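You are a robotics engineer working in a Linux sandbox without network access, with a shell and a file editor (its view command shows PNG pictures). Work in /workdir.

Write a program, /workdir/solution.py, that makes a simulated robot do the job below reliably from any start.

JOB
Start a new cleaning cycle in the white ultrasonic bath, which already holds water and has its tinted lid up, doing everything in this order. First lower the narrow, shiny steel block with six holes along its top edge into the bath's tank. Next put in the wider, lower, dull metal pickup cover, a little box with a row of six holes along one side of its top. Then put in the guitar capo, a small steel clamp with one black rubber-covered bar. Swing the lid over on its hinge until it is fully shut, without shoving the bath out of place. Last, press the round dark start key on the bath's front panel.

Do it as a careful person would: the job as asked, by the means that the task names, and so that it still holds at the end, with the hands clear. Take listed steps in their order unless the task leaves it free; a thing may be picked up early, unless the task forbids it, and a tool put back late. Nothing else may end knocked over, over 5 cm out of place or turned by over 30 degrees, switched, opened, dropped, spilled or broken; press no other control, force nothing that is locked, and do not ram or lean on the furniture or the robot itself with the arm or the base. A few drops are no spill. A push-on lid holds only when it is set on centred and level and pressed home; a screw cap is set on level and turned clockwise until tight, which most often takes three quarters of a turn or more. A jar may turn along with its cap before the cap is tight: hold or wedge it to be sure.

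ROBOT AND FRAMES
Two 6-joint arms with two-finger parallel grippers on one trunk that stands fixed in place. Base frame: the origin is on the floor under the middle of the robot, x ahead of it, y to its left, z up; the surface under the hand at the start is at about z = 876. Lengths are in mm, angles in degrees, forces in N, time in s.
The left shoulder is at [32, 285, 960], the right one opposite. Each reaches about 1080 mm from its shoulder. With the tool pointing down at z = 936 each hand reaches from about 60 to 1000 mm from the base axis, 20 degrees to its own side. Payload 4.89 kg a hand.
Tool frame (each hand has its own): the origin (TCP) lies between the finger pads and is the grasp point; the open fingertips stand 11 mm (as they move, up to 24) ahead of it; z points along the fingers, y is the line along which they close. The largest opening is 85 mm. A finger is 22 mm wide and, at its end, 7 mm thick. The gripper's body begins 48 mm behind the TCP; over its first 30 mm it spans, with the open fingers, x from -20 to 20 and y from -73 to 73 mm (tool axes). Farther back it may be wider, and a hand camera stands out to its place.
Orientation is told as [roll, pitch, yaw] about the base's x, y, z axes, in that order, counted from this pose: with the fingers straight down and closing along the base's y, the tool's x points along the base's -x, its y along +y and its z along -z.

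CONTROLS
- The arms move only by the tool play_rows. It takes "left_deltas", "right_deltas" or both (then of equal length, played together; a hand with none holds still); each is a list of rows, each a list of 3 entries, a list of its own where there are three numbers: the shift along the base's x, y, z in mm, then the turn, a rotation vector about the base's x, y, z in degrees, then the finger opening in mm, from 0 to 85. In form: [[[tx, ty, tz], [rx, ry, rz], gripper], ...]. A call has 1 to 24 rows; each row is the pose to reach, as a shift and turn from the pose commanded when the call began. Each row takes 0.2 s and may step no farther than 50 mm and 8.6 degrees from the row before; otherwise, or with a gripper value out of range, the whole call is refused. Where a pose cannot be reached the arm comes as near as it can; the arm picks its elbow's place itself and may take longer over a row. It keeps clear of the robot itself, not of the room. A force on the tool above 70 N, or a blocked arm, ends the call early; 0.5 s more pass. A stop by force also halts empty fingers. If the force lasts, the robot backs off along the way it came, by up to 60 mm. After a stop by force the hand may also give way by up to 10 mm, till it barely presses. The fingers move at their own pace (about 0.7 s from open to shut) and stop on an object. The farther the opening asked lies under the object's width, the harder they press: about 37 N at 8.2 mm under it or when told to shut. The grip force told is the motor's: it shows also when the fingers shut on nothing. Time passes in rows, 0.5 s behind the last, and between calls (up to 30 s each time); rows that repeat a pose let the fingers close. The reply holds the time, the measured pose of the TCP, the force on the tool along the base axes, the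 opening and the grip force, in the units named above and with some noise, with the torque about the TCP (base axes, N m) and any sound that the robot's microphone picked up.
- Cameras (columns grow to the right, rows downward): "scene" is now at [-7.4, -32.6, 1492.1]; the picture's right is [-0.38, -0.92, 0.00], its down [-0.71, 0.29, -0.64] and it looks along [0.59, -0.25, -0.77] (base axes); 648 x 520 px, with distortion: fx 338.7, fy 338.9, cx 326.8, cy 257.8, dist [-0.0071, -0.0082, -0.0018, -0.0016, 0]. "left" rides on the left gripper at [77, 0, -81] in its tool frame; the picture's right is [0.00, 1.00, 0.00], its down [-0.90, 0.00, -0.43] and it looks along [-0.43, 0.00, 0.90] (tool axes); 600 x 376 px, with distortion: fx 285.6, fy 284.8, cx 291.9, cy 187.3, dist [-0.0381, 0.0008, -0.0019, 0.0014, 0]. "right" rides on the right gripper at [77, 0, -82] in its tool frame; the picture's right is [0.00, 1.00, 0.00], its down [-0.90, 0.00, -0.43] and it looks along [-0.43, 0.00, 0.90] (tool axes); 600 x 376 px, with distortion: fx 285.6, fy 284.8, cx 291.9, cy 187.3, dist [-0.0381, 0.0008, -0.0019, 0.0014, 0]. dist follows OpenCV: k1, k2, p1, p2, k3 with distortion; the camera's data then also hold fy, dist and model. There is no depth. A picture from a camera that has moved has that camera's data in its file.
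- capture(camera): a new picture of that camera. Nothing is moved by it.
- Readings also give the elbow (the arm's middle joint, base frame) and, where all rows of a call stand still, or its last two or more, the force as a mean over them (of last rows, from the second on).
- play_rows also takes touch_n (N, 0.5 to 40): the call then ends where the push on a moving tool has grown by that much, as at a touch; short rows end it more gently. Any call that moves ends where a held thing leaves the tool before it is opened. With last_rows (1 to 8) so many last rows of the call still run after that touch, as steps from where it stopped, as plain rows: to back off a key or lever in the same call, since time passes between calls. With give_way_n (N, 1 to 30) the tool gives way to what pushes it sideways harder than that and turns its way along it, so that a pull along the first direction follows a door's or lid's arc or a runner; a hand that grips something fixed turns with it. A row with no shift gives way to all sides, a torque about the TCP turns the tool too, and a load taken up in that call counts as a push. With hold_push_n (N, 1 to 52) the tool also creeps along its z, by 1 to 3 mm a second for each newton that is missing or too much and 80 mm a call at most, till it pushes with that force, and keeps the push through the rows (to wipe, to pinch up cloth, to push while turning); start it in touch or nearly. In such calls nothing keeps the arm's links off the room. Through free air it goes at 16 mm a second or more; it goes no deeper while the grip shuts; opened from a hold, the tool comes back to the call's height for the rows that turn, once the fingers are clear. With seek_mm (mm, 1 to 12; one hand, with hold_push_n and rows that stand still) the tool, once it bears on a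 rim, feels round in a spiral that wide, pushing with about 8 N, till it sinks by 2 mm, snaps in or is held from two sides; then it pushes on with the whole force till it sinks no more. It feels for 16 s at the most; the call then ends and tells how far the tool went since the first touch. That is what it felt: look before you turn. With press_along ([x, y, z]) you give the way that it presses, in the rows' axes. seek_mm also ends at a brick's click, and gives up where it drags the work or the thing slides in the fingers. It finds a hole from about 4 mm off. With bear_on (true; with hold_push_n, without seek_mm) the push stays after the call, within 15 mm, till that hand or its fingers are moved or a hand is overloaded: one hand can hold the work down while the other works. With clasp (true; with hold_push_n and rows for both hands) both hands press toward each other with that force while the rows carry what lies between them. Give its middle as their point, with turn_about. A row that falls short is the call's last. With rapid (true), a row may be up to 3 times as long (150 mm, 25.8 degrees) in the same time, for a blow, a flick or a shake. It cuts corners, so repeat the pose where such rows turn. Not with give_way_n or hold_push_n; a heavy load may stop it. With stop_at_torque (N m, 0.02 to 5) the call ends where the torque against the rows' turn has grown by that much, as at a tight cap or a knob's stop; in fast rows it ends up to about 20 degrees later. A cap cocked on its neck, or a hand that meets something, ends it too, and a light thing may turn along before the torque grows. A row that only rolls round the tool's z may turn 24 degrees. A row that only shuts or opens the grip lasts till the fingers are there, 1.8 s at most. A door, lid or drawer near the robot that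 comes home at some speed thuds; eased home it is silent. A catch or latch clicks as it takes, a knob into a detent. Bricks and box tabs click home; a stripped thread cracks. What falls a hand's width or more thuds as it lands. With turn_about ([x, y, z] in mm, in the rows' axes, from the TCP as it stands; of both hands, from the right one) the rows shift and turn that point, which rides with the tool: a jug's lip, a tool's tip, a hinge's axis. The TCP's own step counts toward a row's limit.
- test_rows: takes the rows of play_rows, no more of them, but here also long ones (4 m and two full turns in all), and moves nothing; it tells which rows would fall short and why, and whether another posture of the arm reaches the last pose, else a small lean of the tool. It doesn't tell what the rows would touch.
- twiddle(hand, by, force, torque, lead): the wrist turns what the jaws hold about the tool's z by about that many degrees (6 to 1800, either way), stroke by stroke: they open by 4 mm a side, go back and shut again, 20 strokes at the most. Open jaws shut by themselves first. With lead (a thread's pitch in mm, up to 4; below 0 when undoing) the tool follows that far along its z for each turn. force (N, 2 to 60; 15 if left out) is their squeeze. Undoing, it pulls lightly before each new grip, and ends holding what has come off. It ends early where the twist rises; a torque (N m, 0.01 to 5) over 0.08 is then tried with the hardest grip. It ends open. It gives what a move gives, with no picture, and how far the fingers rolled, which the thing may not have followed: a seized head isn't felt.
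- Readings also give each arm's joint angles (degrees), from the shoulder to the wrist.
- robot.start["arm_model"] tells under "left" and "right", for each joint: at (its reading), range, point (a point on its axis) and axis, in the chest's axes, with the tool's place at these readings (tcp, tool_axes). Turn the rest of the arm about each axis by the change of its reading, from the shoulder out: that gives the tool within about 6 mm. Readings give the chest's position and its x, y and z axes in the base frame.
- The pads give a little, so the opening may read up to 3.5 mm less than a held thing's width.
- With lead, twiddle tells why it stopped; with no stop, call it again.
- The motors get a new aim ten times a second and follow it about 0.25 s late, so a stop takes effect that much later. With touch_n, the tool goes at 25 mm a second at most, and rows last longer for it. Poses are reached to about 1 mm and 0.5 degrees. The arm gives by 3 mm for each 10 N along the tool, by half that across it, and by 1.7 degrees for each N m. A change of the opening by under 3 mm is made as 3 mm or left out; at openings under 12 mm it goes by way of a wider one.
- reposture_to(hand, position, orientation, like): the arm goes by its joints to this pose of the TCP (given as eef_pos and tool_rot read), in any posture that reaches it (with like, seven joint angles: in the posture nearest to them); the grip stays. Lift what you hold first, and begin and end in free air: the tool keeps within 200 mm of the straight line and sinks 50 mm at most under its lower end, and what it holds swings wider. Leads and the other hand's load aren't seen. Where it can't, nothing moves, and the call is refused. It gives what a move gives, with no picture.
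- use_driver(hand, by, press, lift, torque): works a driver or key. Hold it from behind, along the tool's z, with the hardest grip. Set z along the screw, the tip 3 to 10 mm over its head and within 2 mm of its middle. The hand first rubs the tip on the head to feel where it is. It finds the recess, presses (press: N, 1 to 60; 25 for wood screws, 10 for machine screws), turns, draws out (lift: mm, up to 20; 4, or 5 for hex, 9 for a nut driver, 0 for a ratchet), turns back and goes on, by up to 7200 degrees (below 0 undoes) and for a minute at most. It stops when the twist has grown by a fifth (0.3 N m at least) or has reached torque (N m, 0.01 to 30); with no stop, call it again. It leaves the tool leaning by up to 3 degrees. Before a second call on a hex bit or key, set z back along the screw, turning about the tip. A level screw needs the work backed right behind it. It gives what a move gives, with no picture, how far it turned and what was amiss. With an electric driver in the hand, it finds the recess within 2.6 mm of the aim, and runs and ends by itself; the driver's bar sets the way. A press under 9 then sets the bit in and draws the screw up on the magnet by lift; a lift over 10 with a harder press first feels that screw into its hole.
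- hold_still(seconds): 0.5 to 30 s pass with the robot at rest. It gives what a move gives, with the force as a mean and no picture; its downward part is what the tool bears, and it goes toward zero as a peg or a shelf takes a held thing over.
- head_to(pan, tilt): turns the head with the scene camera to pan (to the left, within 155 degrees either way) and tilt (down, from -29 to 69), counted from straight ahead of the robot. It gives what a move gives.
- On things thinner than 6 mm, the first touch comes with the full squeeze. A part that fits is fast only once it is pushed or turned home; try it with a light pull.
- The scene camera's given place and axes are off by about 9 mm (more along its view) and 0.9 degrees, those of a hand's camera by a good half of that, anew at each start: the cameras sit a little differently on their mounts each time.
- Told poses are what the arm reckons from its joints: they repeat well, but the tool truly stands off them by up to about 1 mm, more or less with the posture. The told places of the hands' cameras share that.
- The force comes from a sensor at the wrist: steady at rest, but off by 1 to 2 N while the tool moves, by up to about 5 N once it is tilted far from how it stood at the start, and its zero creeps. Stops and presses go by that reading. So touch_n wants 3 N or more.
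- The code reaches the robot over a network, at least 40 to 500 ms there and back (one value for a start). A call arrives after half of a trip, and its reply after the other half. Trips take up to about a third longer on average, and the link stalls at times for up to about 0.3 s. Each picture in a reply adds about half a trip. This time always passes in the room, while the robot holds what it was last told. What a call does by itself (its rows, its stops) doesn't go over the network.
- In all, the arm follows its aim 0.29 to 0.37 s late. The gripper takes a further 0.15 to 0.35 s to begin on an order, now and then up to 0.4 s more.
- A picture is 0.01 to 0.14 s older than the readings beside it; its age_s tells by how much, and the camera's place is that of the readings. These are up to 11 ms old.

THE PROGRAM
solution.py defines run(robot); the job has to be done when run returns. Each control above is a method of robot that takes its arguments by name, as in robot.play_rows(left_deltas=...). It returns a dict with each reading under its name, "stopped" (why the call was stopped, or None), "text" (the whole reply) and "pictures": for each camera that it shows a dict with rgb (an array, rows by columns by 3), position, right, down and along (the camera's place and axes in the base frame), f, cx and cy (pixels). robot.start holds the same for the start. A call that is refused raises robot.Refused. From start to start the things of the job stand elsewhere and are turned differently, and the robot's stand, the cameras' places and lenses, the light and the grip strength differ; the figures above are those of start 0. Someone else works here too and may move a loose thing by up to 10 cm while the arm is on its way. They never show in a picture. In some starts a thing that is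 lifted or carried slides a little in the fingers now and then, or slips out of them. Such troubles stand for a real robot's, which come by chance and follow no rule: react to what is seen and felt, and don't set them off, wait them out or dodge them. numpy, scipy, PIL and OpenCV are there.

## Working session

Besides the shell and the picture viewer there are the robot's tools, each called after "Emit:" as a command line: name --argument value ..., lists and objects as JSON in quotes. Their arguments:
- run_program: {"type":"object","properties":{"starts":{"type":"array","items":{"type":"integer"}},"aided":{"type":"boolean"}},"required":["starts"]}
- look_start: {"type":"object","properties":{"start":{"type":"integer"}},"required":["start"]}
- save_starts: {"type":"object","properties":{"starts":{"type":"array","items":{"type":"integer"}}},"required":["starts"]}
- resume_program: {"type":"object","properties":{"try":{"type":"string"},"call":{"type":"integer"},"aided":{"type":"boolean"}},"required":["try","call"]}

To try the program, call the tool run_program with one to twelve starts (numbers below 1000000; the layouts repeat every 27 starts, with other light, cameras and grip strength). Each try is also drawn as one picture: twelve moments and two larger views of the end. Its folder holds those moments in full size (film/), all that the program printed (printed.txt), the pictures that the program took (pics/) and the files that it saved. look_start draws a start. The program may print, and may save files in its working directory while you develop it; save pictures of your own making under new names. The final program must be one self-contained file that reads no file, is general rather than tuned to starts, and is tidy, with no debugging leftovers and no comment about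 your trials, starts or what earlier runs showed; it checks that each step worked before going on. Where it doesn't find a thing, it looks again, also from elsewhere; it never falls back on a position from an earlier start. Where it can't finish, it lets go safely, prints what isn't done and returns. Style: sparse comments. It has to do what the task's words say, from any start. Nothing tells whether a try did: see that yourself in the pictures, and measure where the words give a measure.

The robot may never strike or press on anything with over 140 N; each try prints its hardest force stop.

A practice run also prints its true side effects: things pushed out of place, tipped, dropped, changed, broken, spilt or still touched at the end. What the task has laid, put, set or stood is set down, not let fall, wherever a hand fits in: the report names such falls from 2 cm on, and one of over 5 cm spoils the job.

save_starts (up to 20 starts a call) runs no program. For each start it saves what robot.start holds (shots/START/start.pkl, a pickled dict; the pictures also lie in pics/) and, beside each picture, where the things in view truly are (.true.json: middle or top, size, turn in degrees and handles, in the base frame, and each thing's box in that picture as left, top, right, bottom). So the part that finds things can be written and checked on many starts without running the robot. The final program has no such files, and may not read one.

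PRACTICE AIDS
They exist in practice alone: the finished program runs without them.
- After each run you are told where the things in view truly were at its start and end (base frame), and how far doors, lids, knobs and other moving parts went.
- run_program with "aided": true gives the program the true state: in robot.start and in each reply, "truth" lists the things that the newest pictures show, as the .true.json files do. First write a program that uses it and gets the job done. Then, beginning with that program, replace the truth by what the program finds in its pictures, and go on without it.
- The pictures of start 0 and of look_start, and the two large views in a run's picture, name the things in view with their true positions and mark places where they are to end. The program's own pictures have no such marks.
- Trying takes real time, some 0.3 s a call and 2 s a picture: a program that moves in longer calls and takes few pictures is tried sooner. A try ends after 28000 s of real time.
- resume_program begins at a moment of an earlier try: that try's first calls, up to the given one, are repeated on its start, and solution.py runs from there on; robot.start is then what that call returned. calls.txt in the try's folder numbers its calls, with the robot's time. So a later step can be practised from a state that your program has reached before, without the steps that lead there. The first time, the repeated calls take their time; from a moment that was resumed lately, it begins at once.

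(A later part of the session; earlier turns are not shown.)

```bash
cd /workdir && sed -n 1,420p solution.py
```

```text
"""Loads the ultrasonic bath with the block, the pickup cover and the capo, shuts its lid and presses start.

Lengths are in mm and angles in degrees. A hand pose is (x, y, z, yaw, lean, roll); with lean the fingers
point ahead. The bath's frame stands on the bench under its middle, x toward its back and y to the left.
"""
import functools
import itertools
from dataclasses import dataclass, replace

import cv2
import numpy as np
from scipy import ndimage
from scipy.optimize import least_squares, minimize
from scipy.spatial import cKDTree
from scipy.spatial.transform import Rotation

BLOCK, COVER, CAPO = "steel block", "pickup cover", "capo"
SIZES = {BLOCK: (70, 14, 36), COVER: (70, 38, 18), CAPO: (74, 39, 10)}
TOPPLED_SIZES = {BLOCK: [(70, 36, 14), (70, 14, 36)], COVER: [(70, 38, 18), (70, 18, 38)], CAPO: [(72, 10, 24)]}
HOLE_PITCH, COVER_HOLES_Y = 10.5, 9.3
# The capo from above, as strokes: a line and its width.
CAPO_STEEL = [
    ([(-35, -17.5), (9.5, -18.4)], 2.8),
    ([(-22, -14), (-22.5, -25)], 3.2),
    ([(-24.5, -27.7), (-21, -27.7)], 6),
    ([(-31, -17), (-30.3, -8), (-28.5, 0), (-25.5, 7), (-21.5, 12.5), (-16, 16), (-11, 17), (-9, 16.7)], 2.8),
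    ([(-29, 9.5), (-25.5, 7), (-18, 0.3), (-10, -4.5), (0, -8), (8, -9), (14, -8.8)], 2.8)]
CAPO_RUBBER = [([(-5, 14.4), (14, 2), (32.8, -13.7)], 7.3)]
CAPO_LINES_Z = 7.0

BATH_HALF = (67.5, 95.0)
KEY = np.array([-70.0, -50.0, 25.7])
DISPLAY = np.array([-67.5, 30.0, 25.0])
HINGE = np.array([68.0, 0.0, 108.0])
TANK_FLOOR, TANK_RIM = 49.0, 105.0

NOMINAL_BENCH = 876.0
CAMERA_IN_TOOL = np.array([77.0, 0.0, -81.0])
UP = np.array([0.0, 0.0, 1.0])


class Trouble(Exception):
    pass


class Slip(Trouble):
    def __init__(self, name, place):
        super().__init__(f"the {name} slipped out of the fingers")
        self.name, self.place = name, place


# Geometry

def turn(vector):
    return Rotation.from_rotvec(np.radians(vector)).as_matrix()


def about_z(angle):
    return turn([0, 0, angle])


def heading(vector):
    return float(np.degrees(np.arctan2(vector[1], vector[0])))


def wrap(angle, period=360):
    return (angle + period / 2) % period - period / 2


def attitude(yaw, lean, roll=0.0):
    return Rotation.from_euler("xyz", [roll, -lean, yaw], degrees=True).as_matrix() @ np.diag([-1.0, 1.0, -1.0])


def pose(point, yaw=0.0, lean=0.0):
    return np.array([*point, yaw, lean, 0.0], float)


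def shifted(start, shift):
    return np.r_[start[:3] + shift, start[3:]]


def at_height(start, z):
    return np.r_[start[:2], z, start[3:]]


def tip_length(opening):
    return 23.7 - 57 * (1 - np.sqrt(1 - ((opening / 2 - 6) / 57) ** 2))


def heel(opening, lean):
    """From the TCP to the lowest edge of the fingertips, at zero yaw."""
    return attitude(0, lean) @ [11, 0, tip_length(opening)]


def level_grid(centre, half, step):
    ticks = np.arange(-half, half + step / 2, step)
    x, y = np.meshgrid(ticks, ticks)
    return np.stack([x, y, 0 * x], -1) + centre


def lying(yaw, flipped=False):
    return about_z(yaw) @ turn([180 * flipped, 0, 0])


@dataclass
class Part:
    name: str
    foot: np.ndarray
    yaw: float
    size: tuple
    flipped: bool = False
    toppled: bool = False


@dataclass
class Bath:
    foot: np.ndarray
    yaw: float

    def point(self, local):
        return self.foot + local @ about_z(self.yaw).T

    def local(self, point):
        return (point[:3] - self.foot) @ about_z(self.yaw)

    def covers(self, point):
        return (np.abs(self.local(point)[:2]) < BATH_HALF).all()

    def top(self):
        points = self.point(level_grid(TANK_RIM * UP, 100, 5).reshape(-1, 3))
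        return points[[self.covers(point) for point in points]]

    def pose(self, local, lean, yaw=0.0):
        return pose(self.point(local), self.yaw + yaw, lean)


# Pictures

def blur(image, sigma):
    return cv2.GaussianBlur(image, (0, 0), sigma)


def band(image, fine, coarse):
    return blur(image, fine) - blur(image, coarse)


def sample(image, uv):
    flat = np.asarray(uv, np.float32).reshape(-1, uv.shape[-2], 2)
    return cv2.remap(image, flat, None, cv2.INTER_LINEAR).reshape(uv.shape[:-1] + image.shape[2:])


def shrunk(mask, size):
    return cv2.erode(mask.astype(np.uint8), np.ones((size, size)), borderValue=0)


def peak_offset(before, peak, after):
    return (after - before) / (4 * peak - 2 * before - 2 * after + 1e-9)


def climb(score, start, steps):
    options = dict(initial_simplex=np.vstack([start, start + np.diag(steps)]), xatol=0.05, fatol=1e-3, maxfev=400)
    best = minimize(lambda values: -score(values), start, method="Nelder-Mead", options=options)
    return best.x, -best.fun


class View:
    """A hand camera's picture; mount is the camera's correction (shift, turn) in its own axes."""

    def __init__(self, picture, mount, opening, holding=False):
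        self.rgb = picture["rgb"].astype(np.float32)
        self.log, self.blue = np.log(self.rgb.mean(2) + 12), np.log(self.rgb[..., 2] + 12)
        self.tones = blur(self.rgb, 0.6) / np.percentile(self.rgb, 90, axis=(0, 1)).astype(np.float32)
        self.K = np.array([[picture["f"], 0, picture["cx"]], [0, picture["fy"], picture["cy"]], [0, 0, 1]])
        self.dist = np.array(picture["dist"], float)
        u, _, vt = np.linalg.svd(np.array([picture[key] for key in ("right", "down", "along")], float).T)
        self.told = np.array(picture["position"], float), u @ vt
        self.correct(mount)
        rows, columns = np.indices(self.log.shape)
        side = np.abs(columns - picture["cx"])
        fingers = (rows > 218) & (side > 1.1 * opening - 22) & (side < 1.3 * opening + 55 + 1.5 * (rows - 218))
        load = holding & (rows > 150) & (side < 1.6 * opening + 15)
        self.clear = (~fingers & ~load).astype(np.float32)

    def correct(self, mount):
        position, axes = self.told
        self.position, self.axes = position + axes @ mount[:3], axes @ turn(mount[3:])

    def project(self, points):
        local = (points - self.position) @ self.axes
        depth = np.maximum(local[..., 2], 1e-3)
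        x, y = local[..., 0] / depth, local[..., 1] / depth
        r2 = np.minimum(x * x + y * y, 4)
        k1, k2, p1, p2, k3 = self.dist
        radial = 1 + r2 * (k1 + r2 * (k2 + r2 * k3))
        u = x * radial + 2 * p1 * x * y + p2 * (r2 + 2 * x * x)
        v = y * radial + p1 * (r2 + 2 * y * y) + 2 * p2 * x * y
        return np.stack([u, v], -1) * self.K.diagonal()[:2] + self.K[:2, 2]

    def bearings(self, uv):
        flat = cv2.undistortPoints(np.asarray(uv, float).reshape(-1, 1, 2), self.K, self.dist)[:, 0]
        return np.c_[flat, np.ones(len(flat))]

    def on_level(self, uv, z):
        rays = self.bearings(uv) @ self.axes.T
        return self.position + rays * ((z - self.position[2]) / np.minimum(rays[:, 2], -1e-3))[:, None]

    def shows(self, uv):
        return sample(self.clear, uv) > 0.99


def match_on_bench(a, b, grid, reach):
    maps = []
    for view in (a, b):
        uv = view.project(grid)
        valid = view.shows(uv) & (np.linalg.norm(grid - view.position, axis=2) < 480)
        maps.append((band(sample(view.log, uv), 1.2, 6), valid))
    (first, first_valid), (second, second_valid) = maps
    inner = shrunk(first_valid & second_valid, 41 + 2 * reach)
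    corners = cv2.goodFeaturesToTrack(first, 120, 1e-4, 14, mask=inner, blockSize=15)
    pairs, wide = [], 18 + reach
    for u, v in [] if corners is None else corners[:, 0].astype(int):
        score = cv2.matchTemplate(second[v - wide:v + wide + 1, u - wide:u + wide + 1],
                                  first[v - 18:v + 19, u - 18:u + 19], cv2.TM_CCOEFF_NORMED)
        row, column = np.unravel_index(score.argmax(), score.shape)
        if score.max() < 0.6 or min(row, column) == 0 or max(row, column) == 2 * reach:
            continue
        local = score[row - 1:row + 2, column - 1:column + 2].astype(float)
        slope = np.array([local[1, 2] - local[1, 0], local[2, 1] - local[0, 1]]) / 2
        mixed = (local[2, 2] + local[0, 0] - local[0, 2] - local[2, 0]) / 4
        bend = -np.array([[np.diff(local[1], 2)[0], mixed], [mixed, np.diff(local[:, 1], 2)[0]]])
        if np.linalg.eigvalsh(bend)[0] > 0.012:
            shift = np.array([column, row]) - reach + np.linalg.solve(bend, slope)
            pairs.append([a.project(grid[v, u]), b.project(grid[v, u] + [*shift, 0])])
    pairs = np.array(pairs)
    return (a, b, a.bearings(pairs[:, 0]), b.bearings(pairs[:, 1])) if len(pairs) else None


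def calibrate(views, centre):
    """The camera's mounting error and the bench's height, from marks on the bench seen in several pictures."""
    def misses(values):
        for view in views:
            view.correct(values[:6])
        errors = [(values - start) / [12, 12, 12, 1.5, 1.5, 1.5, 12]]
        for a, b, first, second in matches:
            rays = [first @ a.axes.T, second @ b.axes.T]
            rays = [ray[:, :2] / ray[:, 2:] for ray in rays]
            hits = [view.position[:2] + ray * (values[6] - view.position[2]) for view, ray in zip((a, b), rays)]
            gap, parallax = hits[0] - hits[1], rays[0] - rays[1]
            parallax /= np.linalg.norm(parallax, axis=1)[:, None]
            errors += [gap[:, 0] * parallax[:, 1] - gap[:, 1] * parallax[:, 0], 0.7 * (gap * parallax).sum(1)]
        return np.concatenate(errors)

    values = start = np.r_[np.zeros(6), centre[2]]
    for reach, scales in ((24, (4, 1.5, 0.6)), (5, (0.35,))):
        grid = level_grid([*centre[:2], values[6]], 330, 1.0)
        matches = [match for a, b in itertools.combinations(views, 2) if (match := match_on_bench(a, b, grid, reach))]
        if sum(len(match[2]) for match in matches) < 40:
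            return None
        for scale in scales:
            values = least_squares(misses, values, loss="cauchy", f_scale=scale, x_scale=[5, 5, 5, 1, 1, 1, 5]).x
        errors = misses(values)
    return (values[:6], values[6]) if np.median(np.abs(errors)) < 0.6 else None


def surface_points(views, bench):
    """Points on whatever stands on the bench, by sweeping level planes through pictures from nearby places."""
    def mean(image):
        return cv2.blur(image, (7, 7))

    def spread(image):
        return np.sqrt(np.maximum(mean(image ** 2), 0))

    details = [band(view.log, 0.7, 3) for view in views]
    pixels = np.stack(np.indices(details[0].shape)[::-1], -1)[::4, ::4] + 1.5
    points, step = [], 4e-5
    for view, detail in zip(views, details):
        rays = (view.bearings(pixels) @ view.axes.T).reshape(*pixels.shape[:2], 3)
        rays /= -np.minimum(rays[..., 2:], -0.1)
        nearness = np.arange(1 / 1300, 1 / max(130, view.position[2] - bench - 200), step)
        own_spread, scores = spread(detail), []
        for level in nearness:
            score = view.clear
            for other, other_detail in zip(views, details):
                if other is not view:
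                    uv = cv2.resize(other.project(view.position + rays / level).astype(np.float32), detail.shape[::-1])
                    warped = sample(other_detail, uv)
                    agreement = mean(detail * warped) / (own_spread * spread(warped) + 2e-5)
                    score = np.minimum(score, agreement * sample(other.clear, uv))
            scores.append(score[2::4, 2::4].copy())
        scores = np.array(scores)
        best = scores[1:-1].argmax(0) + 1
        before, peak, after = (np.take_along_axis(scores, best[None] + i, 0)[0] for i in (-1, 0, 1))
        rival = np.where(np.abs(np.arange(len(scores))[:, None, None] - best) > 4, scores, 0).max(0)
        sure = (peak > np.max([rival + 0.15, before, after], axis=0)) & (peak > 0.7) & (np.minimum(before, after) > 0.3)
        level = nearness[best] + step * peak_offset(before, peak, after)
        points.append(view.position + rays[sure] / level[sure, None])
    points = np.vstack(points)
    squat = points * [1, 1, 0.6]
    return points[cKDTree(squat).query_ball_point(squat, 7, return_length=True) >= 7]


def edge(a, b, lighter, count=14):
    """Points along an edge, each with the edge's direction and the way to its lighter side."""
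    a, b = np.array(a, float), np.array(b, float)
    along = (b - a) / np.linalg.norm(b - a)
    return np.array([[point, along, lighter] for point in np.linspace(a, b, count)])


def contrast(view, edges, origin, axes, reach=1.2):
    """The step in each colour across the edges, and which of their points the picture shows."""
    points, along, lighter = np.moveaxis(edges @ axes.T, 1, 0)
    uv, ahead, aside = view.project(np.stack([points, points + along, points + lighter]) + origin)
    normal = (ahead - uv) @ [[0, 1], [-1, 0]]
    normal *= (reach * np.sign((normal * (aside - uv)).sum(1)) / (np.linalg.norm(normal, axis=1) + 1e-9))[:, None]
    shown = view.shows(uv + normal) & view.shows(uv - normal)
    return (sample(view.tones, uv + normal) - sample(view.tones, uv - normal)) * shown[:, None], shown


# The block and the cover

def dark_spots(view, origin, axes, half):
    step, sigma = 0.7, 1.8
    grid = level_grid(np.zeros(3), half, step) @ axes.T + origin
    uv = view.project(grid)
    smooth = blur(sample(view.log, uv), sigma)
    xx, yy, xy = (cv2.Sobel(smooth, -1, *order) / 4 for order in ((2, 0), (0, 2), (1, 1)))
    pit = ((xx + yy) / 2 - np.hypot((xx - yy) / 2, xy)) * sigma ** 2 * shrunk(view.shows(uv), 7)
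    rows, columns = np.nonzero((pit == cv2.dilate(pit, np.ones((7, 7)))) & (pit > 0.03))
    shift = [peak_offset(pit[rows - j, columns - i], pit[rows, columns], pit[rows + j, columns + i])
             for i, j in ((1, 0), (0, 1))]
    return grid[rows, columns] + step * np.transpose(shift) @ axes[:, :2].T, pit[rows, columns]


def hole_rows(view, origin, axes, half):
    """Rows of just six evenly spaced holes, as they appear on a plane near them."""
    spots, shade = dark_spots(view, origin, axes, half)
    if len(spots) < 6:
        return []
    tree, rows = cKDTree(spots), []
    pairs = tree.query_pairs(6.4 * HOLE_PITCH, output_type="ndarray")
    pairs = pairs[np.linalg.norm(spots[pairs[:, 0]] - spots[pairs[:, 1]], axis=1) > 4 * HOLE_PITCH]
    first, last = spots[pairs[:, :1]], spots[pairs[:, 1:]]
    gaps, index = tree.query(first + (last - first) * (np.arange(-1, 7) / 5)[:, None])
    even = gaps[:, 1:7].max(1) < 0.8
    for gap, row in zip(gaps[even], index[even]):
        level = np.median(shade[row[1:7]])
        longer = any(gap[end] < 1.5 and shade[row[end]] > 0.5 * level for end in (0, 7))
        if level > 0.085 and shade[row[1:7]].min() > 0.35 * level and not longer:
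            rows.append(spots[row[1:7]])
    return rows


@functools.cache
def rectangle(length, width):
    x, y = length / 2, width / 2
    return np.vstack([edge((3 - x, s * y, 0), (x - 3, s * y, 0), (0, s, 0)) for s in (1, -1)]
                     + [edge((s * x, 3 - y, 0), (s * x, y - 3, 0), (s, 0, 0)) for s in (1, -1)])


def outline_match(views, top, yaw, size):
    steps = np.array([contrast(view, rectangle(*size[:2]), top, about_z(yaw))[0] for view in views])
    sides = np.linalg.norm(steps.reshape(len(views), 4, -1, 3).mean(2), axis=2)
    return float(np.tanh(sides / 0.25).mean())


def find_boxes(views, near, half):
    """The block and the cover where their holes face up; the holes' pitch gives their height."""
    rows, count = [], np.arange(6) - 2.5
    for view in views:
        for holes in hole_rows(view, near + 27 * UP, np.eye(3), half):
            pitch = count @ holes / (count @ count)
            middle = view.position + (holes.mean(0) - view.position) * HOLE_PITCH / np.linalg.norm(pitch)
            rows.append((middle, heading(pitch)))
    parts = []
    while rows:
        same = [np.linalg.norm(row[0] - rows[0][0]) < 12 for row in rows]
        middle = np.mean([row[0] for row in itertools.compress(rows, same)], axis=0)
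        yaw = rows[0][1] + np.mean([wrap(row[1] - rows[0][1], 180) for row in itertools.compress(rows, same)])
        rows = [row for row, used in zip(rows, same) if not used]
        options = []
        for name, facing, offset in ((BLOCK, yaw, 0), (COVER, yaw, COVER_HOLES_Y), (COVER, yaw + 180, COVER_HOLES_Y)):
            top = middle - about_z(facing) @ [0, offset, 0]
            part = Part(name, top - SIZES[name][2] * UP, wrap(facing), SIZES[name])
            off_ground = min(0.2, abs(part.foot[2] - near[2]) / 60)
            options.append((outline_match(views, top, facing, part.size) - off_ground, part))
        match, part = max(options, key=lambda option: option[0])
        if match > 0.25 and part.foot[2] > near[2] - 11:
            parts.append(part)
    return parts


# The capo

def drawn(strokes, points):
    cover = np.zeros(points.shape[:-1])
    for line, width in strokes:
        for a, b in itertools.pairwise(np.array(line, float)):
            share = np.clip((points[..., :2] - a) @ (b - a) / np.sum((b - a) ** 2), 0, 1)
            gap = np.linalg.norm(points[..., :2] - a - share[..., None] * (b - a), axis=-1)
            cover = np.maximum(cover, np.clip(width / 2 - gap + 0.5, 0, 1))
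    return cover.astype(np.float32)


def likeness(a, b):
    a, b = a - a.mean(), b - b.mean()
    return float(a @ b / np.sqrt((a @ a) * (b @ b) + 1e-12))


def capo_guesses(view, centre, half):
    step = 1.25
    grid, window = level_grid(centre, half + 40, step), level_grid(np.zeros(3), 40, step)
    uv, room = view.project(grid), len(window) // 2
    ridges = np.tanh(band(sample(view.blue, uv), 0.8, 2.2) / 0.15) * shrunk(view.shows(uv), 7)
    energy = np.sqrt(cv2.blur(ridges ** 2, window.shape[:2]) + 0.01)[room:-room, room:-room]
    guesses = []
    for yaw, flipped in itertools.product(range(0, 360, 6), (False, True)):
        shape = band(drawn(CAPO_STEEL, window @ lying(yaw, flipped)), 0.9, 2.2)
        score = cv2.matchTemplate(ridges, shape / np.linalg.norm(shape), cv2.TM_CCORR) / energy
        row, column = np.unravel_index(score.argmax(), score.shape)
        guesses.append((score.max(), grid[row + room, column + room], yaw, flipped))
```

```bash
cd /workdir && sed -n 420,800p solution.py
```

```text
        guesses.append((score.max(), grid[row + room, column + room], yaw, flipped))
    return [guess[1:] for guess in sorted(guesses, key=lambda guess: -guess[0])[:5]]


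@functools.cache
def capo_pattern():
    window = level_grid(np.zeros(3), 42, 1.0)
    steel, rubber = drawn(CAPO_STEEL, window), drawn(CAPO_RUBBER, window)
    return window, band(steel, 0.9, 2.8), (blur(steel, 2.5) > 0.04) & (blur(rubber, 1) < 0.2)


def capo_match(views, centre, axes):
    """How well the capo's steel lines, which are bright in blue on any ground, show at this pose."""
    window, shape, near = capo_pattern()
    total = 0.0
    for view in views:
        uv = view.project(window @ axes.T + centre)
        used = near & view.shows(uv)
        if used.sum() > 0.5 * near.sum():
            seen = np.tanh(band(sample(view.blue, uv), 0.6, 2.8) / 0.25)
            total += likeness(seen[used], shape[used]) * np.sqrt(used.sum() / near.sum())
    return total / len(views)


def find_capo(views, near, half):
    best, found = 0.58, []
    for centre, yaw, flipped in capo_guesses(views[0], near + CAPO_LINES_Z * UP, half):
        values, match = climb(lambda v: capo_match(views, v[:3], lying(v[3], flipped)),
                              np.r_[centre, yaw], [1.5, 1.5, 3, 3])
        if match > best:
            best, found = match, [Part(CAPO, values[:3] - CAPO_LINES_Z * UP, wrap(values[3]), SIZES[CAPO], flipped)]
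    return found


def find_part(name, views, near, half):
    parts = [part for part in (find_capo if name == CAPO else find_boxes)(views, near, half) if part.name == name]
    return min(parts, key=lambda part: np.linalg.norm(part.foot - near), default=None)


# Parts that have fallen over

def greyness(views, grid, unseen):
    """Near one on metal or rubber, near zero on the ground about it."""
    total = count = 0
    for view in views:
        uv = view.project(grid)
        red, _, blue = np.moveaxis(np.log(sample(view.rgb, uv) + 6), 2, 0)
        shown = view.shows(uv)
        if shown.any():
            tint, shine = (level - np.median(level[shown]) for level in (blue - red, red))
            total, count = total + shown * np.clip(np.maximum(2.5 * tint, 1.5 * shine - 0.5), 0, 1), count + shown
    return np.where(count, total / np.maximum(count, 1), np.full(grid.shape[:2], unseen)).astype(np.float32)


def find_toppled(name, views, near, earlier, former):
    """A grey patch of the part's outline that shows no holes and is new since the part lay at its former place."""
    options = []
    for size in TOPPLED_SIZES[name]:
        grid, (x, y, z) = level_grid(near, 220, 2.0), np.array(size) / 2
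        grey = greyness(views, grid + z * UP, 0.5)
        old = greyness(earlier, grid + z * UP, 0.0) * (np.linalg.norm(grid - former, axis=2) > 50)
        new, scores = grey - old, []
        for yaw in range(0, 180, 4):
            u, v, _ = np.moveaxis(level_grid(np.zeros(3), 50, 2.0) @ about_z(yaw), 2, 0)
            along, across = np.abs(u) < x, np.abs(v) < y
            zones = [(np.abs(s * u - x - 6) < 4) & across for s in (1, -1)]
            zones += [(np.abs(s * v - y - 6) < 4) & along for s in (1, -1)]
            sides = [cv2.filter2D(grey, -1, zone / zone.sum()) for zone in zones]
            inside = cv2.filter2D(new, -1, (along & across) / (along & across).sum())
            scores.append(inside - (np.max(sides, axis=0) + np.mean(sides, axis=0)) / 2)
        best, yaws = np.max(scores, axis=0), 4.0 * np.argmax(scores, axis=0)
        for index in zip(*np.nonzero((best == cv2.dilate(best, np.ones((31, 31)))) & (best > 0.5))):
            if not find_boxes(views, grid[index], 45):
                options.append((best[index], Part(name, grid[index], yaws[index], size, toppled=True)))
    return max(options, key=lambda option: option[0], default=(0, None))[1]


# The bath

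@functools.cache
def bath_edges(lid_up):
    edges = [edge((-67.5, -85, 4), (-67.5, 85, 4), UP), edge((-67.5, 7, 33.5), (-67.5, 52, 33.5), UP, 8),
             edge((-67.5, 55.2, 18), (-67.5, 55.2, 32), (0, 1, 0), 6),
             edge((-67.5, 4.7, 18), (-67.5, 4.7, 32), (0, -1, 0), 6)]
    edges += [edge((-65, s * 95, 8), (-65, s * 95, 98), (0, -s, 0), 10) for s in (1, -1)]
    for angle in range(0, 360, 30):
        _, out, along = turn([angle, 0, 0]).T
        edges.append([[KEY + [1, 0, 0] + 8.8 * out, along, out]])
    if lid_up:
        edges += [edge((x, -70, 102), (x, 70, 102), (np.sign(x), 0, 0)) for x in (-54.5, 52.3)]
        for s in (1, -1):
            edges += [edge((-50, s * 83, 102), (45, s * 83, 102), (0, s, 0)),
                      edge((-60, s * 94.5, 102), (60, s * 94.5, 102), (0, -s, 0)),
                      edge((67.5, s * 30, 102), (67.5, s * 85, 102), (-1, 0, 0), 7)]
    return np.vstack(edges)


def fit_bath(view, guess, lid_up, spread):
    """The bath near a guess, and how well its edges show."""
    def score(values, reach):
        steps, shown = contrast(view, edges, np.r_[values[:2], guess.foot[2]], about_z(values[2]), reach)
        return np.tanh(steps[:, 2] / 0.4).sum() / max(shown.sum(), 0.5 * len(edges))

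    edges, pivot = bath_edges(lid_up), guess.point(DISPLAY)
    starts = [np.r_[(pivot - about_z(guess.yaw + yaw) @ (DISPLAY + [x, y, 0]))[:2], guess.yaw + yaw]
              for x, y, yaw in itertools.product(*(np.arange(-s, s + 1, 4) for s in spread))]
    values = max(starts, key=lambda start: score(start, 3))
    for reach in (2.5, 1.2):
        values, match = climb(lambda v: score(v, reach), values, [2, 2, 1.5])
    return match, Bath(np.r_[values[:2], guess.foot[2]], values[2])


def find_bath(view, bench, lid_up, last=None):
    """The best fit among the last known place and those where cyan digits glow."""
    red, green, blue = np.moveaxis(view.rgb, 2, 0)
    glow = blur(np.clip(np.minimum(green, blue) - red - 10, 0, None) * (view.rgb.max(2) > 150), 4) * view.clear
    rows, columns = np.nonzero((glow == cv2.dilate(glow, np.ones((41, 41)))) & (glow > 2))
    fits = [fit_bath(view, last, lid_up, (8, 8, 4))] if last else []
    for i in np.argsort(-glow[rows, columns])[:3]:
        patches, _ = ndimage.label(glow > 0.3 * glow[rows[i], columns[i]])
        middle = ndimage.center_of_mass(patches == patches[rows[i], columns[i]])[::-1]
        guess = Bath(view.on_level([middle], bench + DISPLAY[2])[0] - DISPLAY, 0.0)
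        fits.append(fit_bath(view, guess, lid_up, (8, 12, 40)))
    return max(fits, key=lambda fit: fit[0], default=(0.0, None))


def panel_match(view, reference, bath):
    """How much the bath's front panel still looks as in an earlier picture."""
    y, z = np.meshgrid(np.arange(-110.0, 111), np.arange(-10.0, 55))
    grid = bath.point(np.stack([0 * y - BATH_HALF[0], y, z], -1))
    maps = []
    for each in (view, reference):
        uv = each.project(grid)
        maps.append((band(sample(each.log, uv), 1.5, 5), shrunk(each.shows(uv), 9) > 0))
    (now, now_shown), (then, then_shown) = maps
    used = now_shown & then_shown
    shifts = itertools.product((-2, 0, 2), repeat=2)
    return max(likeness(np.roll(now, shift, (0, 1))[used], then[used]) for shift in shifts)


def tank_shades(view, bath):
    """The far half of the tank, which the front wall does not hide."""
    grid = level_grid([0, 0, TANK_FLOOR + 13], 70, 1.0)[:, 82:116]
    return blur(sample(view.log, view.project(bath.point(grid))), 1.8)


def changed_share(before, after):
    change = after - before
    return float((np.abs(change - np.median(change)) > 0.1).mean())


def lid_angle(view, bath, angles):
    rim = np.vstack([edge((-135, -85, 1), (-135, 85, 1), (-1, 0, 0), 28)]
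                    + [edge((-130, s * 94, 1), (-30, s * 94, 1), (0, s, 0)) for s in (1, -1)])
    scores = []
    for angle in angles:
        steps, _ = contrast(view, rim, bath.point(HINGE), about_z(bath.yaw) @ turn([0, angle, 0]), 1.5)
        scores.append(np.tanh(steps[:, 0] / 0.2).mean())
    return max(scores), angles[np.argmax(scores)]


# Grasps

@dataclass
class Grip:
    """Where the pads take a part, in its own frame; bite is the height of their lowest edge over its foot."""
    point: tuple
    angle: float
    width: float
    bite: float
    play: float = 18.0
    creep: float = 6.0


def grips(part):
    """The first grip lies across the part, as the tank needs it; others only serve to move it."""
    if part.name == CAPO and not part.toppled:
        return [Grip((-6, 0), 0, 39, 1.5), Grip((33, -13.9), -40, 7.3, 1.5, play=11, creep=0)]
    length, width, height = part.size
    bite = max(2.0, height - 11)
    return [Grip((x, 0), 0, width, bite) for x in (0, -20, 20)] + [Grip((0, 0), 90, length, bite, play=14)]


def grasp_pose(part, grip, reverse, lean):
    axes = lying(part.yaw, part.flipped)
    yaw = wrap(heading(axes @ about_z(grip.angle)[:, 0]) + 180 * reverse)
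    lowest = np.array([grip.creep * min(1, lean / 20) - 11, 0, grip.bite])
    return pose(part.foot + axes @ [*grip.point, 0] + about_z(yaw) @ (lowest - heel(grip.width, lean)), yaw, lean)


@functools.cache
def gripper_points(opening):
    gap, tip = opening / 2, tip_length(opening)
    boxes = [(-11, 11, gap, gap + 7.5, tip - 6.5, tip), (-11, 11, gap, gap + 13.5, -20, tip - 6.5),
             (-17, 17, gap, gap + 32, -45, -20), (-20, 20, 0, 72, -100, -45), (-40, 40, 0, 40, -190, -100),
             (20, 100, 0, 22, -118, -82), (-55, -20, 0, 14, -122, -82)]
    points = np.array([point for box in boxes for point in itertools.product(
        *(np.linspace(low, high, 2 + int((high - low) / 9)) for low, high in zip(box[::2], box[1::2])))])
    return np.vstack([points, points * [1, -1, 1]])


class Clutter:
    """Whatever stands about a part, taken as solid down to the ground."""

    def __init__(self, points, ground, part=None):
        points = points[points[:, 2] > ground + 8]
        if part:
            local = np.abs((points - part.foot) @ about_z(part.yaw)) - np.multiply(part.size, [0.5, 0.5, 1])
            points = points[(local > [9, 17 if part.name == CAPO else 11, 14]).any(1)]
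        self.tops, self.ground = points, ground
        columns = np.vstack([points - drop * UP for drop in range(0, 200, 7)])
        self.tree = cKDTree(columns[columns[:, 2] > ground])

    def room(self, target, opening):
        """The clearance of the whole gripper, and of its parts behind the pads."""
        points = gripper_points(opening)
        gaps = self.tree.query(points @ attitude(*target[3:]).T + target[:3], k=[4], distance_upper_bound=40)[0][:, 0]
        return min(gaps.min(), 40), min(gaps[points[:, 2] < -10].min(), 40)

    def tallest(self, near, radius):
        heights = np.sort(self.tops[np.linalg.norm(self.tops[:, :2] - near[:2], axis=1) < radius, 2])
        return heights[-20] if len(heights) >= 20 else self.ground


# Hands

class Hand:
    def __init__(self, robot, side):
        self.robot, self.side, self.sign = robot, side, 1 if side == "left" else -1
        self.reading, self.opening, self.mount, self.held = robot.start, 85.0, None, None

    def read(self, name):
        return np.array(self.reading[f"{self.side}_{name}"], float)

    @property
    def pose(self):
        roll, pitch, yaw = self.read("tool_rot")
        return np.r_[self.read("eef_pos"), yaw, -pitch, roll]

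    def rows(self, poses):
        here = self.pose
        turns = [Rotation.from_matrix(attitude(*p[3:]) @ attitude(*here[3:]).T).as_rotvec(degrees=True) for p in poses]
        return {f"{self.side}_deltas": [[(p[:3] - here[:3]).tolist(), rotation.tolist(), float(self.opening)]
                                        for p, rotation in zip(poses, turns)]}

    def path(self, targets, shift, rotation):
        path = []
        for start, end in itertools.pairwise([self.pose, *targets]):
            count = max(np.linalg.norm((end - start)[:3]) / shift, np.linalg.norm((end - start)[3:]) / rotation, 1)
            path += list(np.linspace(start, end, int(np.ceil(count)) + 1)[1:])
        return path

    def reaches(self, *targets):
        if max(abs(target[3]) for target in targets) > 165:
            return False
        return "fall short" not in self.robot.test_rows(**self.rows(self.path(targets, 600, 45)[:24]))["text"]

    def play(self, poses, **options):
        start = self.pose[:3]
        self.reading = self.robot.play_rows(**self.rows(poses), **options)
        stopped = self.reading["stopped"] or ""
        if self.held and ("left the tool" in stopped or self.read("grip_width") < 0.4 * self.held.width):
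            name, self.held, back = self.held.part.name, None, start - self.pose[:3]
            raise Slip(name, self.pose[:3] + back * 60 / max(60, np.linalg.norm(back)))
        return not stopped and np.abs(self.pose - poses[-1]).max() < 5

    def move(self, *targets, speed=170.0):
        path = self.path(targets, speed / 5, 8)
        for first in range(0, len(path), 22):
            if not self.play(path[first:first + 22]):
                raise Trouble(f"the {self.side} hand was held up: {self.reading['stopped'] or 'it fell short'}")

    def feel(self, *targets, speed=25.0, touch=4.0):
        """Moves gently, and tells whether something stopped it."""
        path = self.path(targets, speed / 5, 3)
        return not all(self.play(path[first:first + 22], touch_n=touch) for first in range(0, len(path), 22))

    def route(self, target):
        height = max(self.pose[2], target[2], NOMINAL_BENCH + 200)
        return at_height(self.pose, max(self.pose[2], NOMINAL_BENCH + 200)), at_height(target, height), target

    def grip(self, opening):
        self.opening = opening
        self.play([self.pose] * 3)

    def release(self, gap):
        width, self.held = self.held.width, None
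        self.grip(min(width + gap, 85.0))

    def holds(self, width):
        return abs(self.read("grip_width") - width) < 3.5

    def look(self):
        picture = self.robot.capture(camera=self.side)["pictures"][self.side]
        mount = np.zeros(6) if self.mount is None else self.mount
        return View(picture, mount, self.read("grip_width"), bool(self.held))

    def views_over(self, spot, height, offsets):
        """Pictures of a spot from above, from as upright a pose as the arm allows."""
        self.opening = 85.0
        for lean in (0, 12, 24, 36):
            camera = spot + height * np.array([-np.tan(np.radians(lean + 10)), 0, 1])
            stops = [pose(camera - attitude(0, lean) @ CAMERA_IN_TOOL + [*offset, 0], 0, lean) for offset in offsets]
            if self.reaches(*self.route(stops[0]), *stops[1:]):
                views = []
                for stop in stops:
                    self.move(*([stop] if views else self.route(stop)), stop)
                    views.append(self.look())
                return views
        return []


# The job

STEREO = [(-25, -25), (20, 0), (-25, 25)]
SEARCH_SPOTS = [(max(x, 0.75 * abs(y) - 60), y) for x in (250, 490) for y in range(-950, 600, 235)]
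TANK_ENDS = {BLOCK: 1, COVER: -1, CAPO: 0}


@dataclass
class Hold:
    """A part in the fingers; offset leads from the TCP to its foot, at zero yaw, while the hand leans so."""
    part: Part
    width: float
    lean: float
    offset: np.ndarray
    turn: float


class Job:
    def __init__(self, robot):
        self.robot, self.main, self.helper = robot, Hand(robot, "left"), Hand(robot, "right")
        self.bench, self.seen, self.failed_grasps = NOMINAL_BENCH, {}, []
        self.before_grasp, self.dropped, self.toppled = {}, set(), set()
        self.vantages = itertools.cycle([(375, (0, 0)), (345, (40, 80)), (400, (20, 40))])
        self.bath = self.front_view = self.tank = self.lane = self.lane_views = self.at_tank = None

    def park(self, hand):
        rest = pose([360, hand.sign * 560, self.bench + 370])
        if np.abs(hand.pose - rest).max() > 10:
            hand.move(at_height(hand.pose, max(hand.pose[2], self.bench + 200)), rest)

    def take(self, hand):
        """Clears the other hand away and, the first time, calibrates this one's camera."""
        self.park(self.helper if hand is self.main else self.main)
        for y in (100, 0, 200) if hand is self.main else (430, 300, 150):
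            if hand.mount is not None:
                break
            centre, views = np.array([425, hand.sign * y, self.bench]), []
            for dx, dy, z, yaw, lean in ((0, 0, 275, 0, 0), (-40, 60, 225, -70, 0), (60, -40, 205, 0, -30),
                                         (0, -60, 245, 70, 10), (-40, 20, 205, 10, 25)):
                stop = pose(centre + [dx, dy, z], yaw, lean)
                if hand.reaches(stop):
                    hand.move(stop, stop)
                    views.append(hand.look())
            if len(views) > 3 and (result := calibrate(views, centre)):
                hand.mount = result[0]
                if hand is self.main:
                    self.bench = result[1]
                for view in views:
                    self.seen.update({part.name: part.foot for part in find_boxes([view], centre, 380)})
        if hand.mount is None:
            raise Trouble(f"the {hand.side} camera could not be calibrated")
        return hand

    def nearer_hand(self, spot):
        return self.main if spot[1] * self.main.sign > -330 else self.helper

    # The bath

    def search_bath(self, lid_up=True):
        hand = self.take(self.main)
        hand.opening = 85.0
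        for y, yaw in ((150, 0), (250, 20), (0, -20), (-250, -20)):
            stop = pose([480, y * hand.sign, self.bench + 285], yaw * hand.sign, 35)
            if hand.reaches(*hand.route(stop)):
                hand.move(*hand.route(stop), stop)
                match, bath = find_bath(hand.look(), self.bench, lid_up)
                if match > 0.3:
                    self.bath = bath
                    hand.move(*[bath.pose([-230, 0, 215], 25)] * 2)
```

```bash
cd /workdir && sed -n 800,1152p solution.py
```

```text
                    hand.move(*[bath.pose([-230, 0, 215], 25)] * 2)
                    self.front_view = hand.look()
                    if self.sight_bath(self.front_view, 0.5, lid_up):
                        return
        raise Trouble("the bath is not to be seen")

    def sight_bath(self, view, least, lid_up=True):
        match, bath = find_bath(view, self.bench, lid_up, self.bath)
        if match > least:
            self.bath = bath
        return match > least

    def overview(self):
        hand = self.take(self.main)
        hand.opening = 85.0
        stop = self.bath.pose([-120, 0, 280], 45)
        way = [self.bath.pose([-80, 0, 190], hand.pose[4])] if hand.pose[2] < self.bench + 190 else []
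        hand.move(*way, stop, stop)
        return hand.look()

    def survey(self):
        """Finds the bath, notes how its tank looks, and picks the clearest lane toward it."""
        self.search_bath()
        view = self.overview()
        if not self.sight_bath(view, 0.7):
            raise Trouble("the open tank is not to be seen")
        self.tank = tank_shades(view, self.bath)
        views = self.main.views_over(self.bath.foot + [-340, 30, 0], 335, STEREO)
        if not views:
            raise Trouble("the way to the bath is out of reach")
        clutter = Clutter(surface_points(views, self.bench), self.bench)
        lanes = [self.bath.foot + [[x, y, 0] for x in range(-460, -230, 10)]
                 for y in sorted(range(-80, 140, 5), key=abs)]
        lane = max(lanes, key=lambda lane: min(50, clutter.tree.query(lane, k=[10])[0].min()))
        height = max(self.bench + 60, *(clutter.tallest(point, 110) + 25 for point in lane))
        self.lane, self.lane_views = [np.r_[point[:2], height] for point in lane[[0, -1]]], views

    def least_lean(self, leans, route):
        for lean in leans:
            if self.main.reaches(*route(lean)):
                return lean
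        raise Trouble("the bath is out of reach")

    def tank_lean(self):
        return self.least_lean(range(23, 38, 2), lambda lean: [self.bath.pose(point, lean) for point in (
            [-200, 0, 200], [8, 48, 172], [8, -20, 152], [12, -35, 85])])

    def tank_filled(self):
        """Whether something new has come into the tank."""
        view = self.overview()
        self.sight_bath(view, 0.7)
        shades = tank_shades(view, self.bath)
        filled = changed_share(self.tank, shades) > 0.055
        if filled:
            self.tank = shades
        return filled

    # Finding and taking parts

    def find(self, name, views, spot, half):
        part = find_part(name, views, spot, half) if views else None
        if views and not part and name in self.toppled:
            earlier, former = self.before_grasp[name]
            part = find_toppled(name, views, np.r_[self.seen[name][:2], self.bench], self.lane_views + earlier, former)
        if part and not self.bath.covers(part.foot):
            self.seen[name] = part.foot
            return part
        return None

    def search(self, name):
        near = self.seen.get(name, np.array([400, -650] if name == CAPO else [250, 0]))
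        height, offset = next(self.vantages)
        for count, spot in enumerate(sorted(SEARCH_SPOTS, key=lambda spot: np.linalg.norm(spot - near[:2]))):
            if count == 3 and name in self.dropped - self.toppled:
                return self.toppled.add(name)
            spot = np.array([*spot, self.bench])
            if self.find(name, self.take(self.nearer_hand(spot)).views_over(spot, height, [offset]), spot, 330):
                return
        raise Trouble(f"the {name} is not to be seen")

    def inspect(self, name, hand):
        last = self.seen[name]
        spot = np.array([min(last[0], self.bath.foot[0] - 110), last[1], self.bench])
        views = self.take(hand).views_over(spot, 335, STEREO)
        part = self.find(name, views, spot, 200)
        if not part:
            self.search(name)
        elif np.linalg.norm((part.foot - last)[:2]) < 45:
            if name not in self.dropped:
                self.before_grasp[name] = views, part.foot
            return part, Clutter(np.vstack([surface_points(views, self.bench), self.bath.top()]), part.foot[2], part)
        return None, None

    def plan(self, hand, part, clutter, choices, leans):
        options = []
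        for (rank, grip), reverse, lean in itertools.product(enumerate(choices), (False, True), leans):
            target = grasp_pose(part, grip, reverse, lean)
            room, headroom = clutter.room(target, grip.width + grip.play)
            failures = sum(np.linalg.norm((target - failed)[:2]) < 12 and abs(wrap(target[3] - failed[3], 180)) < 20
                           for failed in self.failed_grasps)
            if room > 2.5 and headroom > 6 and failures < 2:
                cost = 5 * rank + 15 * failures + 0.03 * abs(target[3]) + 0.1 * lean
                options.append((cost - min(room, 12) - 0.6 * min(headroom, 20), target, (grip, reverse, lean)))
        for _, target, option in sorted(options, key=lambda option: option[0]):
            if hand.reaches(*hand.route(shifted(target, -6 * UP))):
                return option
        return None

    def sight_again(self, hand, part):
        close = find_part(part.name, [hand.look()], part.foot, 70)
        twist = close and wrap(close.yaw - part.yaw, 180 if part.name == BLOCK else 360)
        if not close or np.linalg.norm((close.foot - part.foot)[:2]) > 9 or abs(twist) > 9:
            raise Trouble(f"the {part.name} is not where it was")
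        return replace(part, foot=np.r_[close.foot[:2], part.foot[2]], yaw=part.yaw + twist)

    def pick(self, hand, part, grip, reverse, lean):
        hand.opening = grip.width + grip.play
        above = shifted(grasp_pose(part, grip, reverse, lean), (55 if grip.width > 10 else 105) * UP)
        self.failed_grasps.append(above)
        hand.move(*hand.route(above), above)
        if not part.toppled:
            part = self.sight_again(hand, part)
        target = grasp_pose(part, grip, reverse, lean)
        hand.move(shifted(target, 50 * UP), speed=60)
        touched = hand.feel(shifted(target, 5 * UP if grip.bite < 5 else 0))
        if grip.bite < 5 and not touched:
            hand.feel(shifted(target, -8 * UP), speed=6, touch=3)
            sunk = hand.pose[2] + heel(hand.opening, lean)[2] - part.foot[2]
            touched = sunk > 5.5
            if not touched:
                part = replace(part, foot=part.foot + sunk * UP)
                hand.move(shifted(target, sunk * UP), speed=30)
        if touched:
            raise Trouble(f"the fingers met something beside the {part.name}")
        hand.grip(0)
        if not hand.holds(grip.width):
            hand.grip(grip.width + grip.play)
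            raise Trouble(f"the grip on the {part.name} missed")
        self.failed_grasps.pop()
        here = hand.pose
        offset = (part.foot - here[:3]) @ about_z(here[3])
        offset[1] = (part.foot - target[:3]) @ about_z(target[3])[:, 1]
        hand.held = Hold(part, grip.width, lean, offset, part.yaw - target[3])

    def lift(self, hand, clutter):
        part = hand.held.part
        rise = max(60, clutter.tallest(part.foot, 140) + 30 - part.foot[2])
        hand.move(*[shifted(hand.pose, z * UP) for z in (5, 15, 35, rise)], speed=130)

    def free_spot(self, hand):
        middle = np.array([390.0, 0.0, self.bench])
        views = hand.views_over(middle, 335, STEREO)
        if not views:
            raise Trouble("the middle of the bench is out of reach")
        clutter = Clutter(surface_points(views, self.bench), self.bench)
        spots = (level_grid(np.zeros(3), 60, 10) * [1, 2, 1] + middle).reshape(-1, 3)
        room = np.minimum(clutter.tree.query(spots, k=[25])[0][:, 0], 130)
        return spots[np.argmax(room - 0.1 * np.linalg.norm(spots - middle, axis=1))]

    def set_down(self, hand, spot, yaws):
        """Draws the held part back to the bench's clear front strip, carries it to a spot and lets go at the touch."""
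        held = hand.held
        for yaw in yaws:
            target = pose(spot - about_z(yaw) @ held.offset, yaw, held.lean)
            over = at_height(target, max(hand.pose[2], target[2] + 60))
            start = at_height(hand.pose, over[2])
            way = [start, np.r_[min(start[0], max(target[0], 430)), 0.75 * start[1:] + 0.25 * over[1:]], over]
            if hand.reaches(*way, target):
                break
        hand.move(*way, over, shifted(target, 25 * UP), speed=200)
        if not hand.feel(shifted(target, 9 * UP), touch=3):
            hand.feel(shifted(target, -8 * UP), speed=8, touch=3)
        hand.release(16)
        self.seen[held.part.name] = spot
        hand.move(shifted(hand.pose, 40 * UP), speed=60)

    def fetch(self, name, lean):
        """Ends with the part in the main hand, held across and at the lean that the tank needs."""
        hand = None
        for _ in range(8):
            if name not in self.seen:
                self.search(name)
            hand = hand or self.nearer_hand(self.seen[name])
            part, clutter = self.inspect(name, hand)
            if not part:
                hand = None
            elif hand is self.main and (option := self.plan(hand, part, clutter, grips(part)[:1], [lean])):
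                self.pick(hand, part, *option)
                return self.lift(hand, clutter)
            elif option := self.plan(hand, part, clutter, grips(part), (0, 8, 16, 24)):
                spot = self.free_spot(hand)
                self.pick(hand, part, *option)
                self.lift(hand, clutter)
                yaws = wrap(np.array([0, 180, 45, -45, 135, -135]) - hand.held.turn)
                self.set_down(hand, spot, sorted(yaws, key=abs))
                hand = None
            else:
                hand = self.helper if hand is self.main else self.main
        raise Trouble(f"no way to take the {name}")

    # The steps

    def lower(self, name, slot):
        """Carries the held part down the lane and sets it on the tank's floor."""
        def foot_at(x, y, z):
            return self.bath.pose(np.array([x, y, z]) - held.offset, held.lean)

        hand, held = self.main, self.main.held
        x, _, z = self.bath.local(hand.pose) + held.offset
        way = [foot_at(*point[:2], max(point[2], z)) for point in map(self.bath.local, self.lane) if point[0] > x - 50]
        hand.move(*way, *[foot_at(-140, 0.3 * slot, 120)] * 2, speed=200)
        if not hand.holds(held.width):
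            raise Trouble(f"the {name} has shifted in the fingers")
        if panel_match(hand.look(), self.front_view, self.bath) < 0.55:
            self.lane = None
            raise Trouble("the bath is not where it was")
        self.at_tank = name
        hand.move(foot_at(-110, 0.3 * slot, 118), *[foot_at(4, slot, 116)] * 2, foot_at(4, slot, 94), speed=130)
        for y, highest in ((slot, 12), (slot - 4, 22), (slot + 3, 22), (-8, 42)):
            start = self.bath.local(hand.pose)[2] + held.offset[2]
            if not hand.feel(foot_at(4, y, start), foot_at(4, y, TANK_FLOOR + 9)):
                hand.feel(foot_at(4, y, TANK_FLOOR - 9), speed=8, touch=3)
            if self.bath.local(hand.pose)[2] + held.offset[2] - TANK_FLOOR < highest:
                return hand.release(5)
            hand.move(shifted(hand.pose, 7 * UP), speed=40)
        raise Trouble(f"the {name} did not go down into the tank")

    def make_room(self, name, lean):
        """Slides a wide part to the tank's end with shut fingers, which leaves the middle free for the capo."""
        def heel_at(y, z):
            return self.bath.pose(np.array([6, end * y, TANK_FLOOR + z]) - heel(0, lean), lean)

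        hand, end = self.main, TANK_ENDS[name]
        hand.move(at_height(hand.pose, heel_at(0, 28)[2]), speed=40)
        hand.grip(0)
        blocked = hand.feel(heel_at(-24.5, 28), heel_at(-24.5, 6))
        height = hand.pose[2] - heel_at(0, 0)[2] + 1 if blocked else 6
        if height < 17:
            hand.move(heel_at(-24.5, height), speed=40)
            hand.feel(heel_at(19, height), speed=20, touch=5 if name == BLOCK else 3.5)
            hand.move(shifted(hand.pose, about_z(self.bath.yaw) @ [0, -6 * end, 6]), speed=40)

    def fell_in(self, name):
        spot = self.bath.point([-150, 0, 0])
        return not self.find(name, self.take(self.main).views_over(spot, 335, STEREO), spot, 200) and self.tank_filled()

    def load(self, name):
        if self.at_tank == name and self.fell_in(name):
            return print(f"The {name} lies in the tank.")
        if not self.lane:
            self.survey()
        hand, lean = self.main, self.tank_lean()
        self.fetch(name, lean)
        end, wide = TANK_ENDS[name], hand.held.width > 25
        self.lower(name, end * (13 if wide else 50) if end else 6.5)
        if end and wide:
            self.make_room(name, lean)
        hand.move(at_height(hand.pose, self.bench + TANK_RIM + 12 - heel(0, lean)[2]), speed=60)
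        if not self.tank_filled():
            raise Trouble(f"the {name} does not show in the tank")

    def shut_lid(self):
        def heel_at(angle, radius, lean):
            return self.bath.pose(HINGE + turn([0, angle, 0]) @ [-radius, 58, 0] - heel(0, lean), lean)

        hand, view = self.main, self.overview()
        if self.sight_bath(view, 0.5):
            angle = lid_angle(view, self.bath, np.arange(40, 104, 0.5))[1]
            lean = self.least_lean(range(45, 72, 3), lambda lean: [
                heel_at(angle - 10, 170, lean), heel_at(angle + 17, 160, lean), heel_at(angle + 19, 120, lean)])
            hand.grip(0)
            hand.move(heel_at(angle - 10, 165, lean), heel_at(angle + 14, 152, lean), heel_at(angle + 16, 120, lean),
                      speed=100)
            hand.move(*[heel_at(step, 118, lean) for step in np.linspace(angle + 6, 10, 9)], speed=40)
            hand.feel(heel_at(-2, 118, lean), speed=6, touch=3)
            hand.move(shifted(hand.pose, 30 * UP), speed=60)
        hand.opening = 85.0
        hand.move(*[self.bath.pose([-110, 0, 200], 30)] * 2)
        view = hand.look()
        if not self.sight_bath(view, 0.4, False):
            self.search_bath(False)
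            raise Trouble("the bath is not where it was")
        match, angle = lid_angle(view, self.bath, np.arange(-4, 40, 0.5))
        if match < 0.62 or angle > 2:
            raise Trouble("the lid is not shut")

    def press_key(self):
        lean, yaw = 35, -12
        corner = about_z(yaw) @ attitude(0, lean) @ [-11, 5, tip_length(0)]

        def corner_at(depth):
            return self.bath.pose(KEY + [depth, 0, 0] - corner, lean, yaw)

        hand = self.take(self.main)
        hand.opening = 85.0
        hand.move(*[self.bath.pose([-160, -20, 150], 35)] * 2)
        if not self.sight_bath(hand.look(), 0.4, False):
            self.search_bath(False)
            raise Trouble("the bath is not where it was")
        hand.grip(0)
        hand.move(shifted(corner_at(-30), 40 * UP), corner_at(-25), speed=70)
        hand.play([corner_at(-25)] * 3)
        free, clicked, bottom = hand.read("wrist_force"), False, 6
        hand.feel(corner_at(-4), speed=12, touch=3)
        for depth in np.arange(self.bath.local(hand.pose)[0] - self.bath.local(corner_at(0))[0], 9, 0.6):
            hand.play([corner_at(depth)] * 3)
            push = (free - hand.read("wrist_force")) @ about_z(self.bath.yaw)[:, 0]
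            if not clicked and "click" in hand.reading["text"]:
                clicked, bottom = True, depth + 2.3
            if depth > bottom or push > (3.2 if clicked else 4.5):
                break
        hand.move(corner_at(-30), shifted(corner_at(-40), 60 * UP), self.bath.pose([-200, 0, 200], 30), speed=80)
        if not clicked:
            raise Trouble("the key did not click")

    def recover(self):
        """Brings both hands up into free air, and what they hold back onto the bench."""
        for hand in (self.main, self.helper):
            if hand.pose[2] < self.bench + 165:
                hand.move(at_height(hand.pose, self.bench + 170), speed=70)
            x, y, _ = self.bath.local(hand.pose) if self.bath else (-999, 0, 0)
            if x > -200 and abs(y) < 200:
                hand.move(shifted(hand.pose, about_z(self.bath.yaw) @ [-220 - x, 0, 0]), speed=120)
            if hand.held:
                self.set_down(hand, hand.held.part.foot, [wrap(hand.held.part.yaw - hand.held.turn)])

    def attempt(self, step, tries):
        for _ in range(tries):
            try:
                self.recover()
                step()
                return True
            except (Trouble, self.robot.Refused) as trouble:
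                print(f"Trouble: {trouble}.")
                if isinstance(trouble, Slip):
                    self.dropped.add(trouble.name)
                    self.seen[trouble.name] = trouble.place
        return False

    def leave(self):
        self.main.opening = self.helper.opening = 85.0
        self.park(self.main)
        self.park(self.helper)


def run(robot):
    job = Job(robot)
    steps = [(f"putting in the {name}", functools.partial(job.load, name), 10) for name in (BLOCK, COVER, CAPO)]
    steps += [("shutting the lid", job.shut_lid, 4), ("pressing the start key", job.press_key, 3)]
    while steps and job.attempt(*steps[0][1:]):
        steps.pop(0)
    job.attempt(job.leave, 3)
    print("Not done: " + ", ".join(step[0] for step in steps) + "." if steps else "Done.")
```

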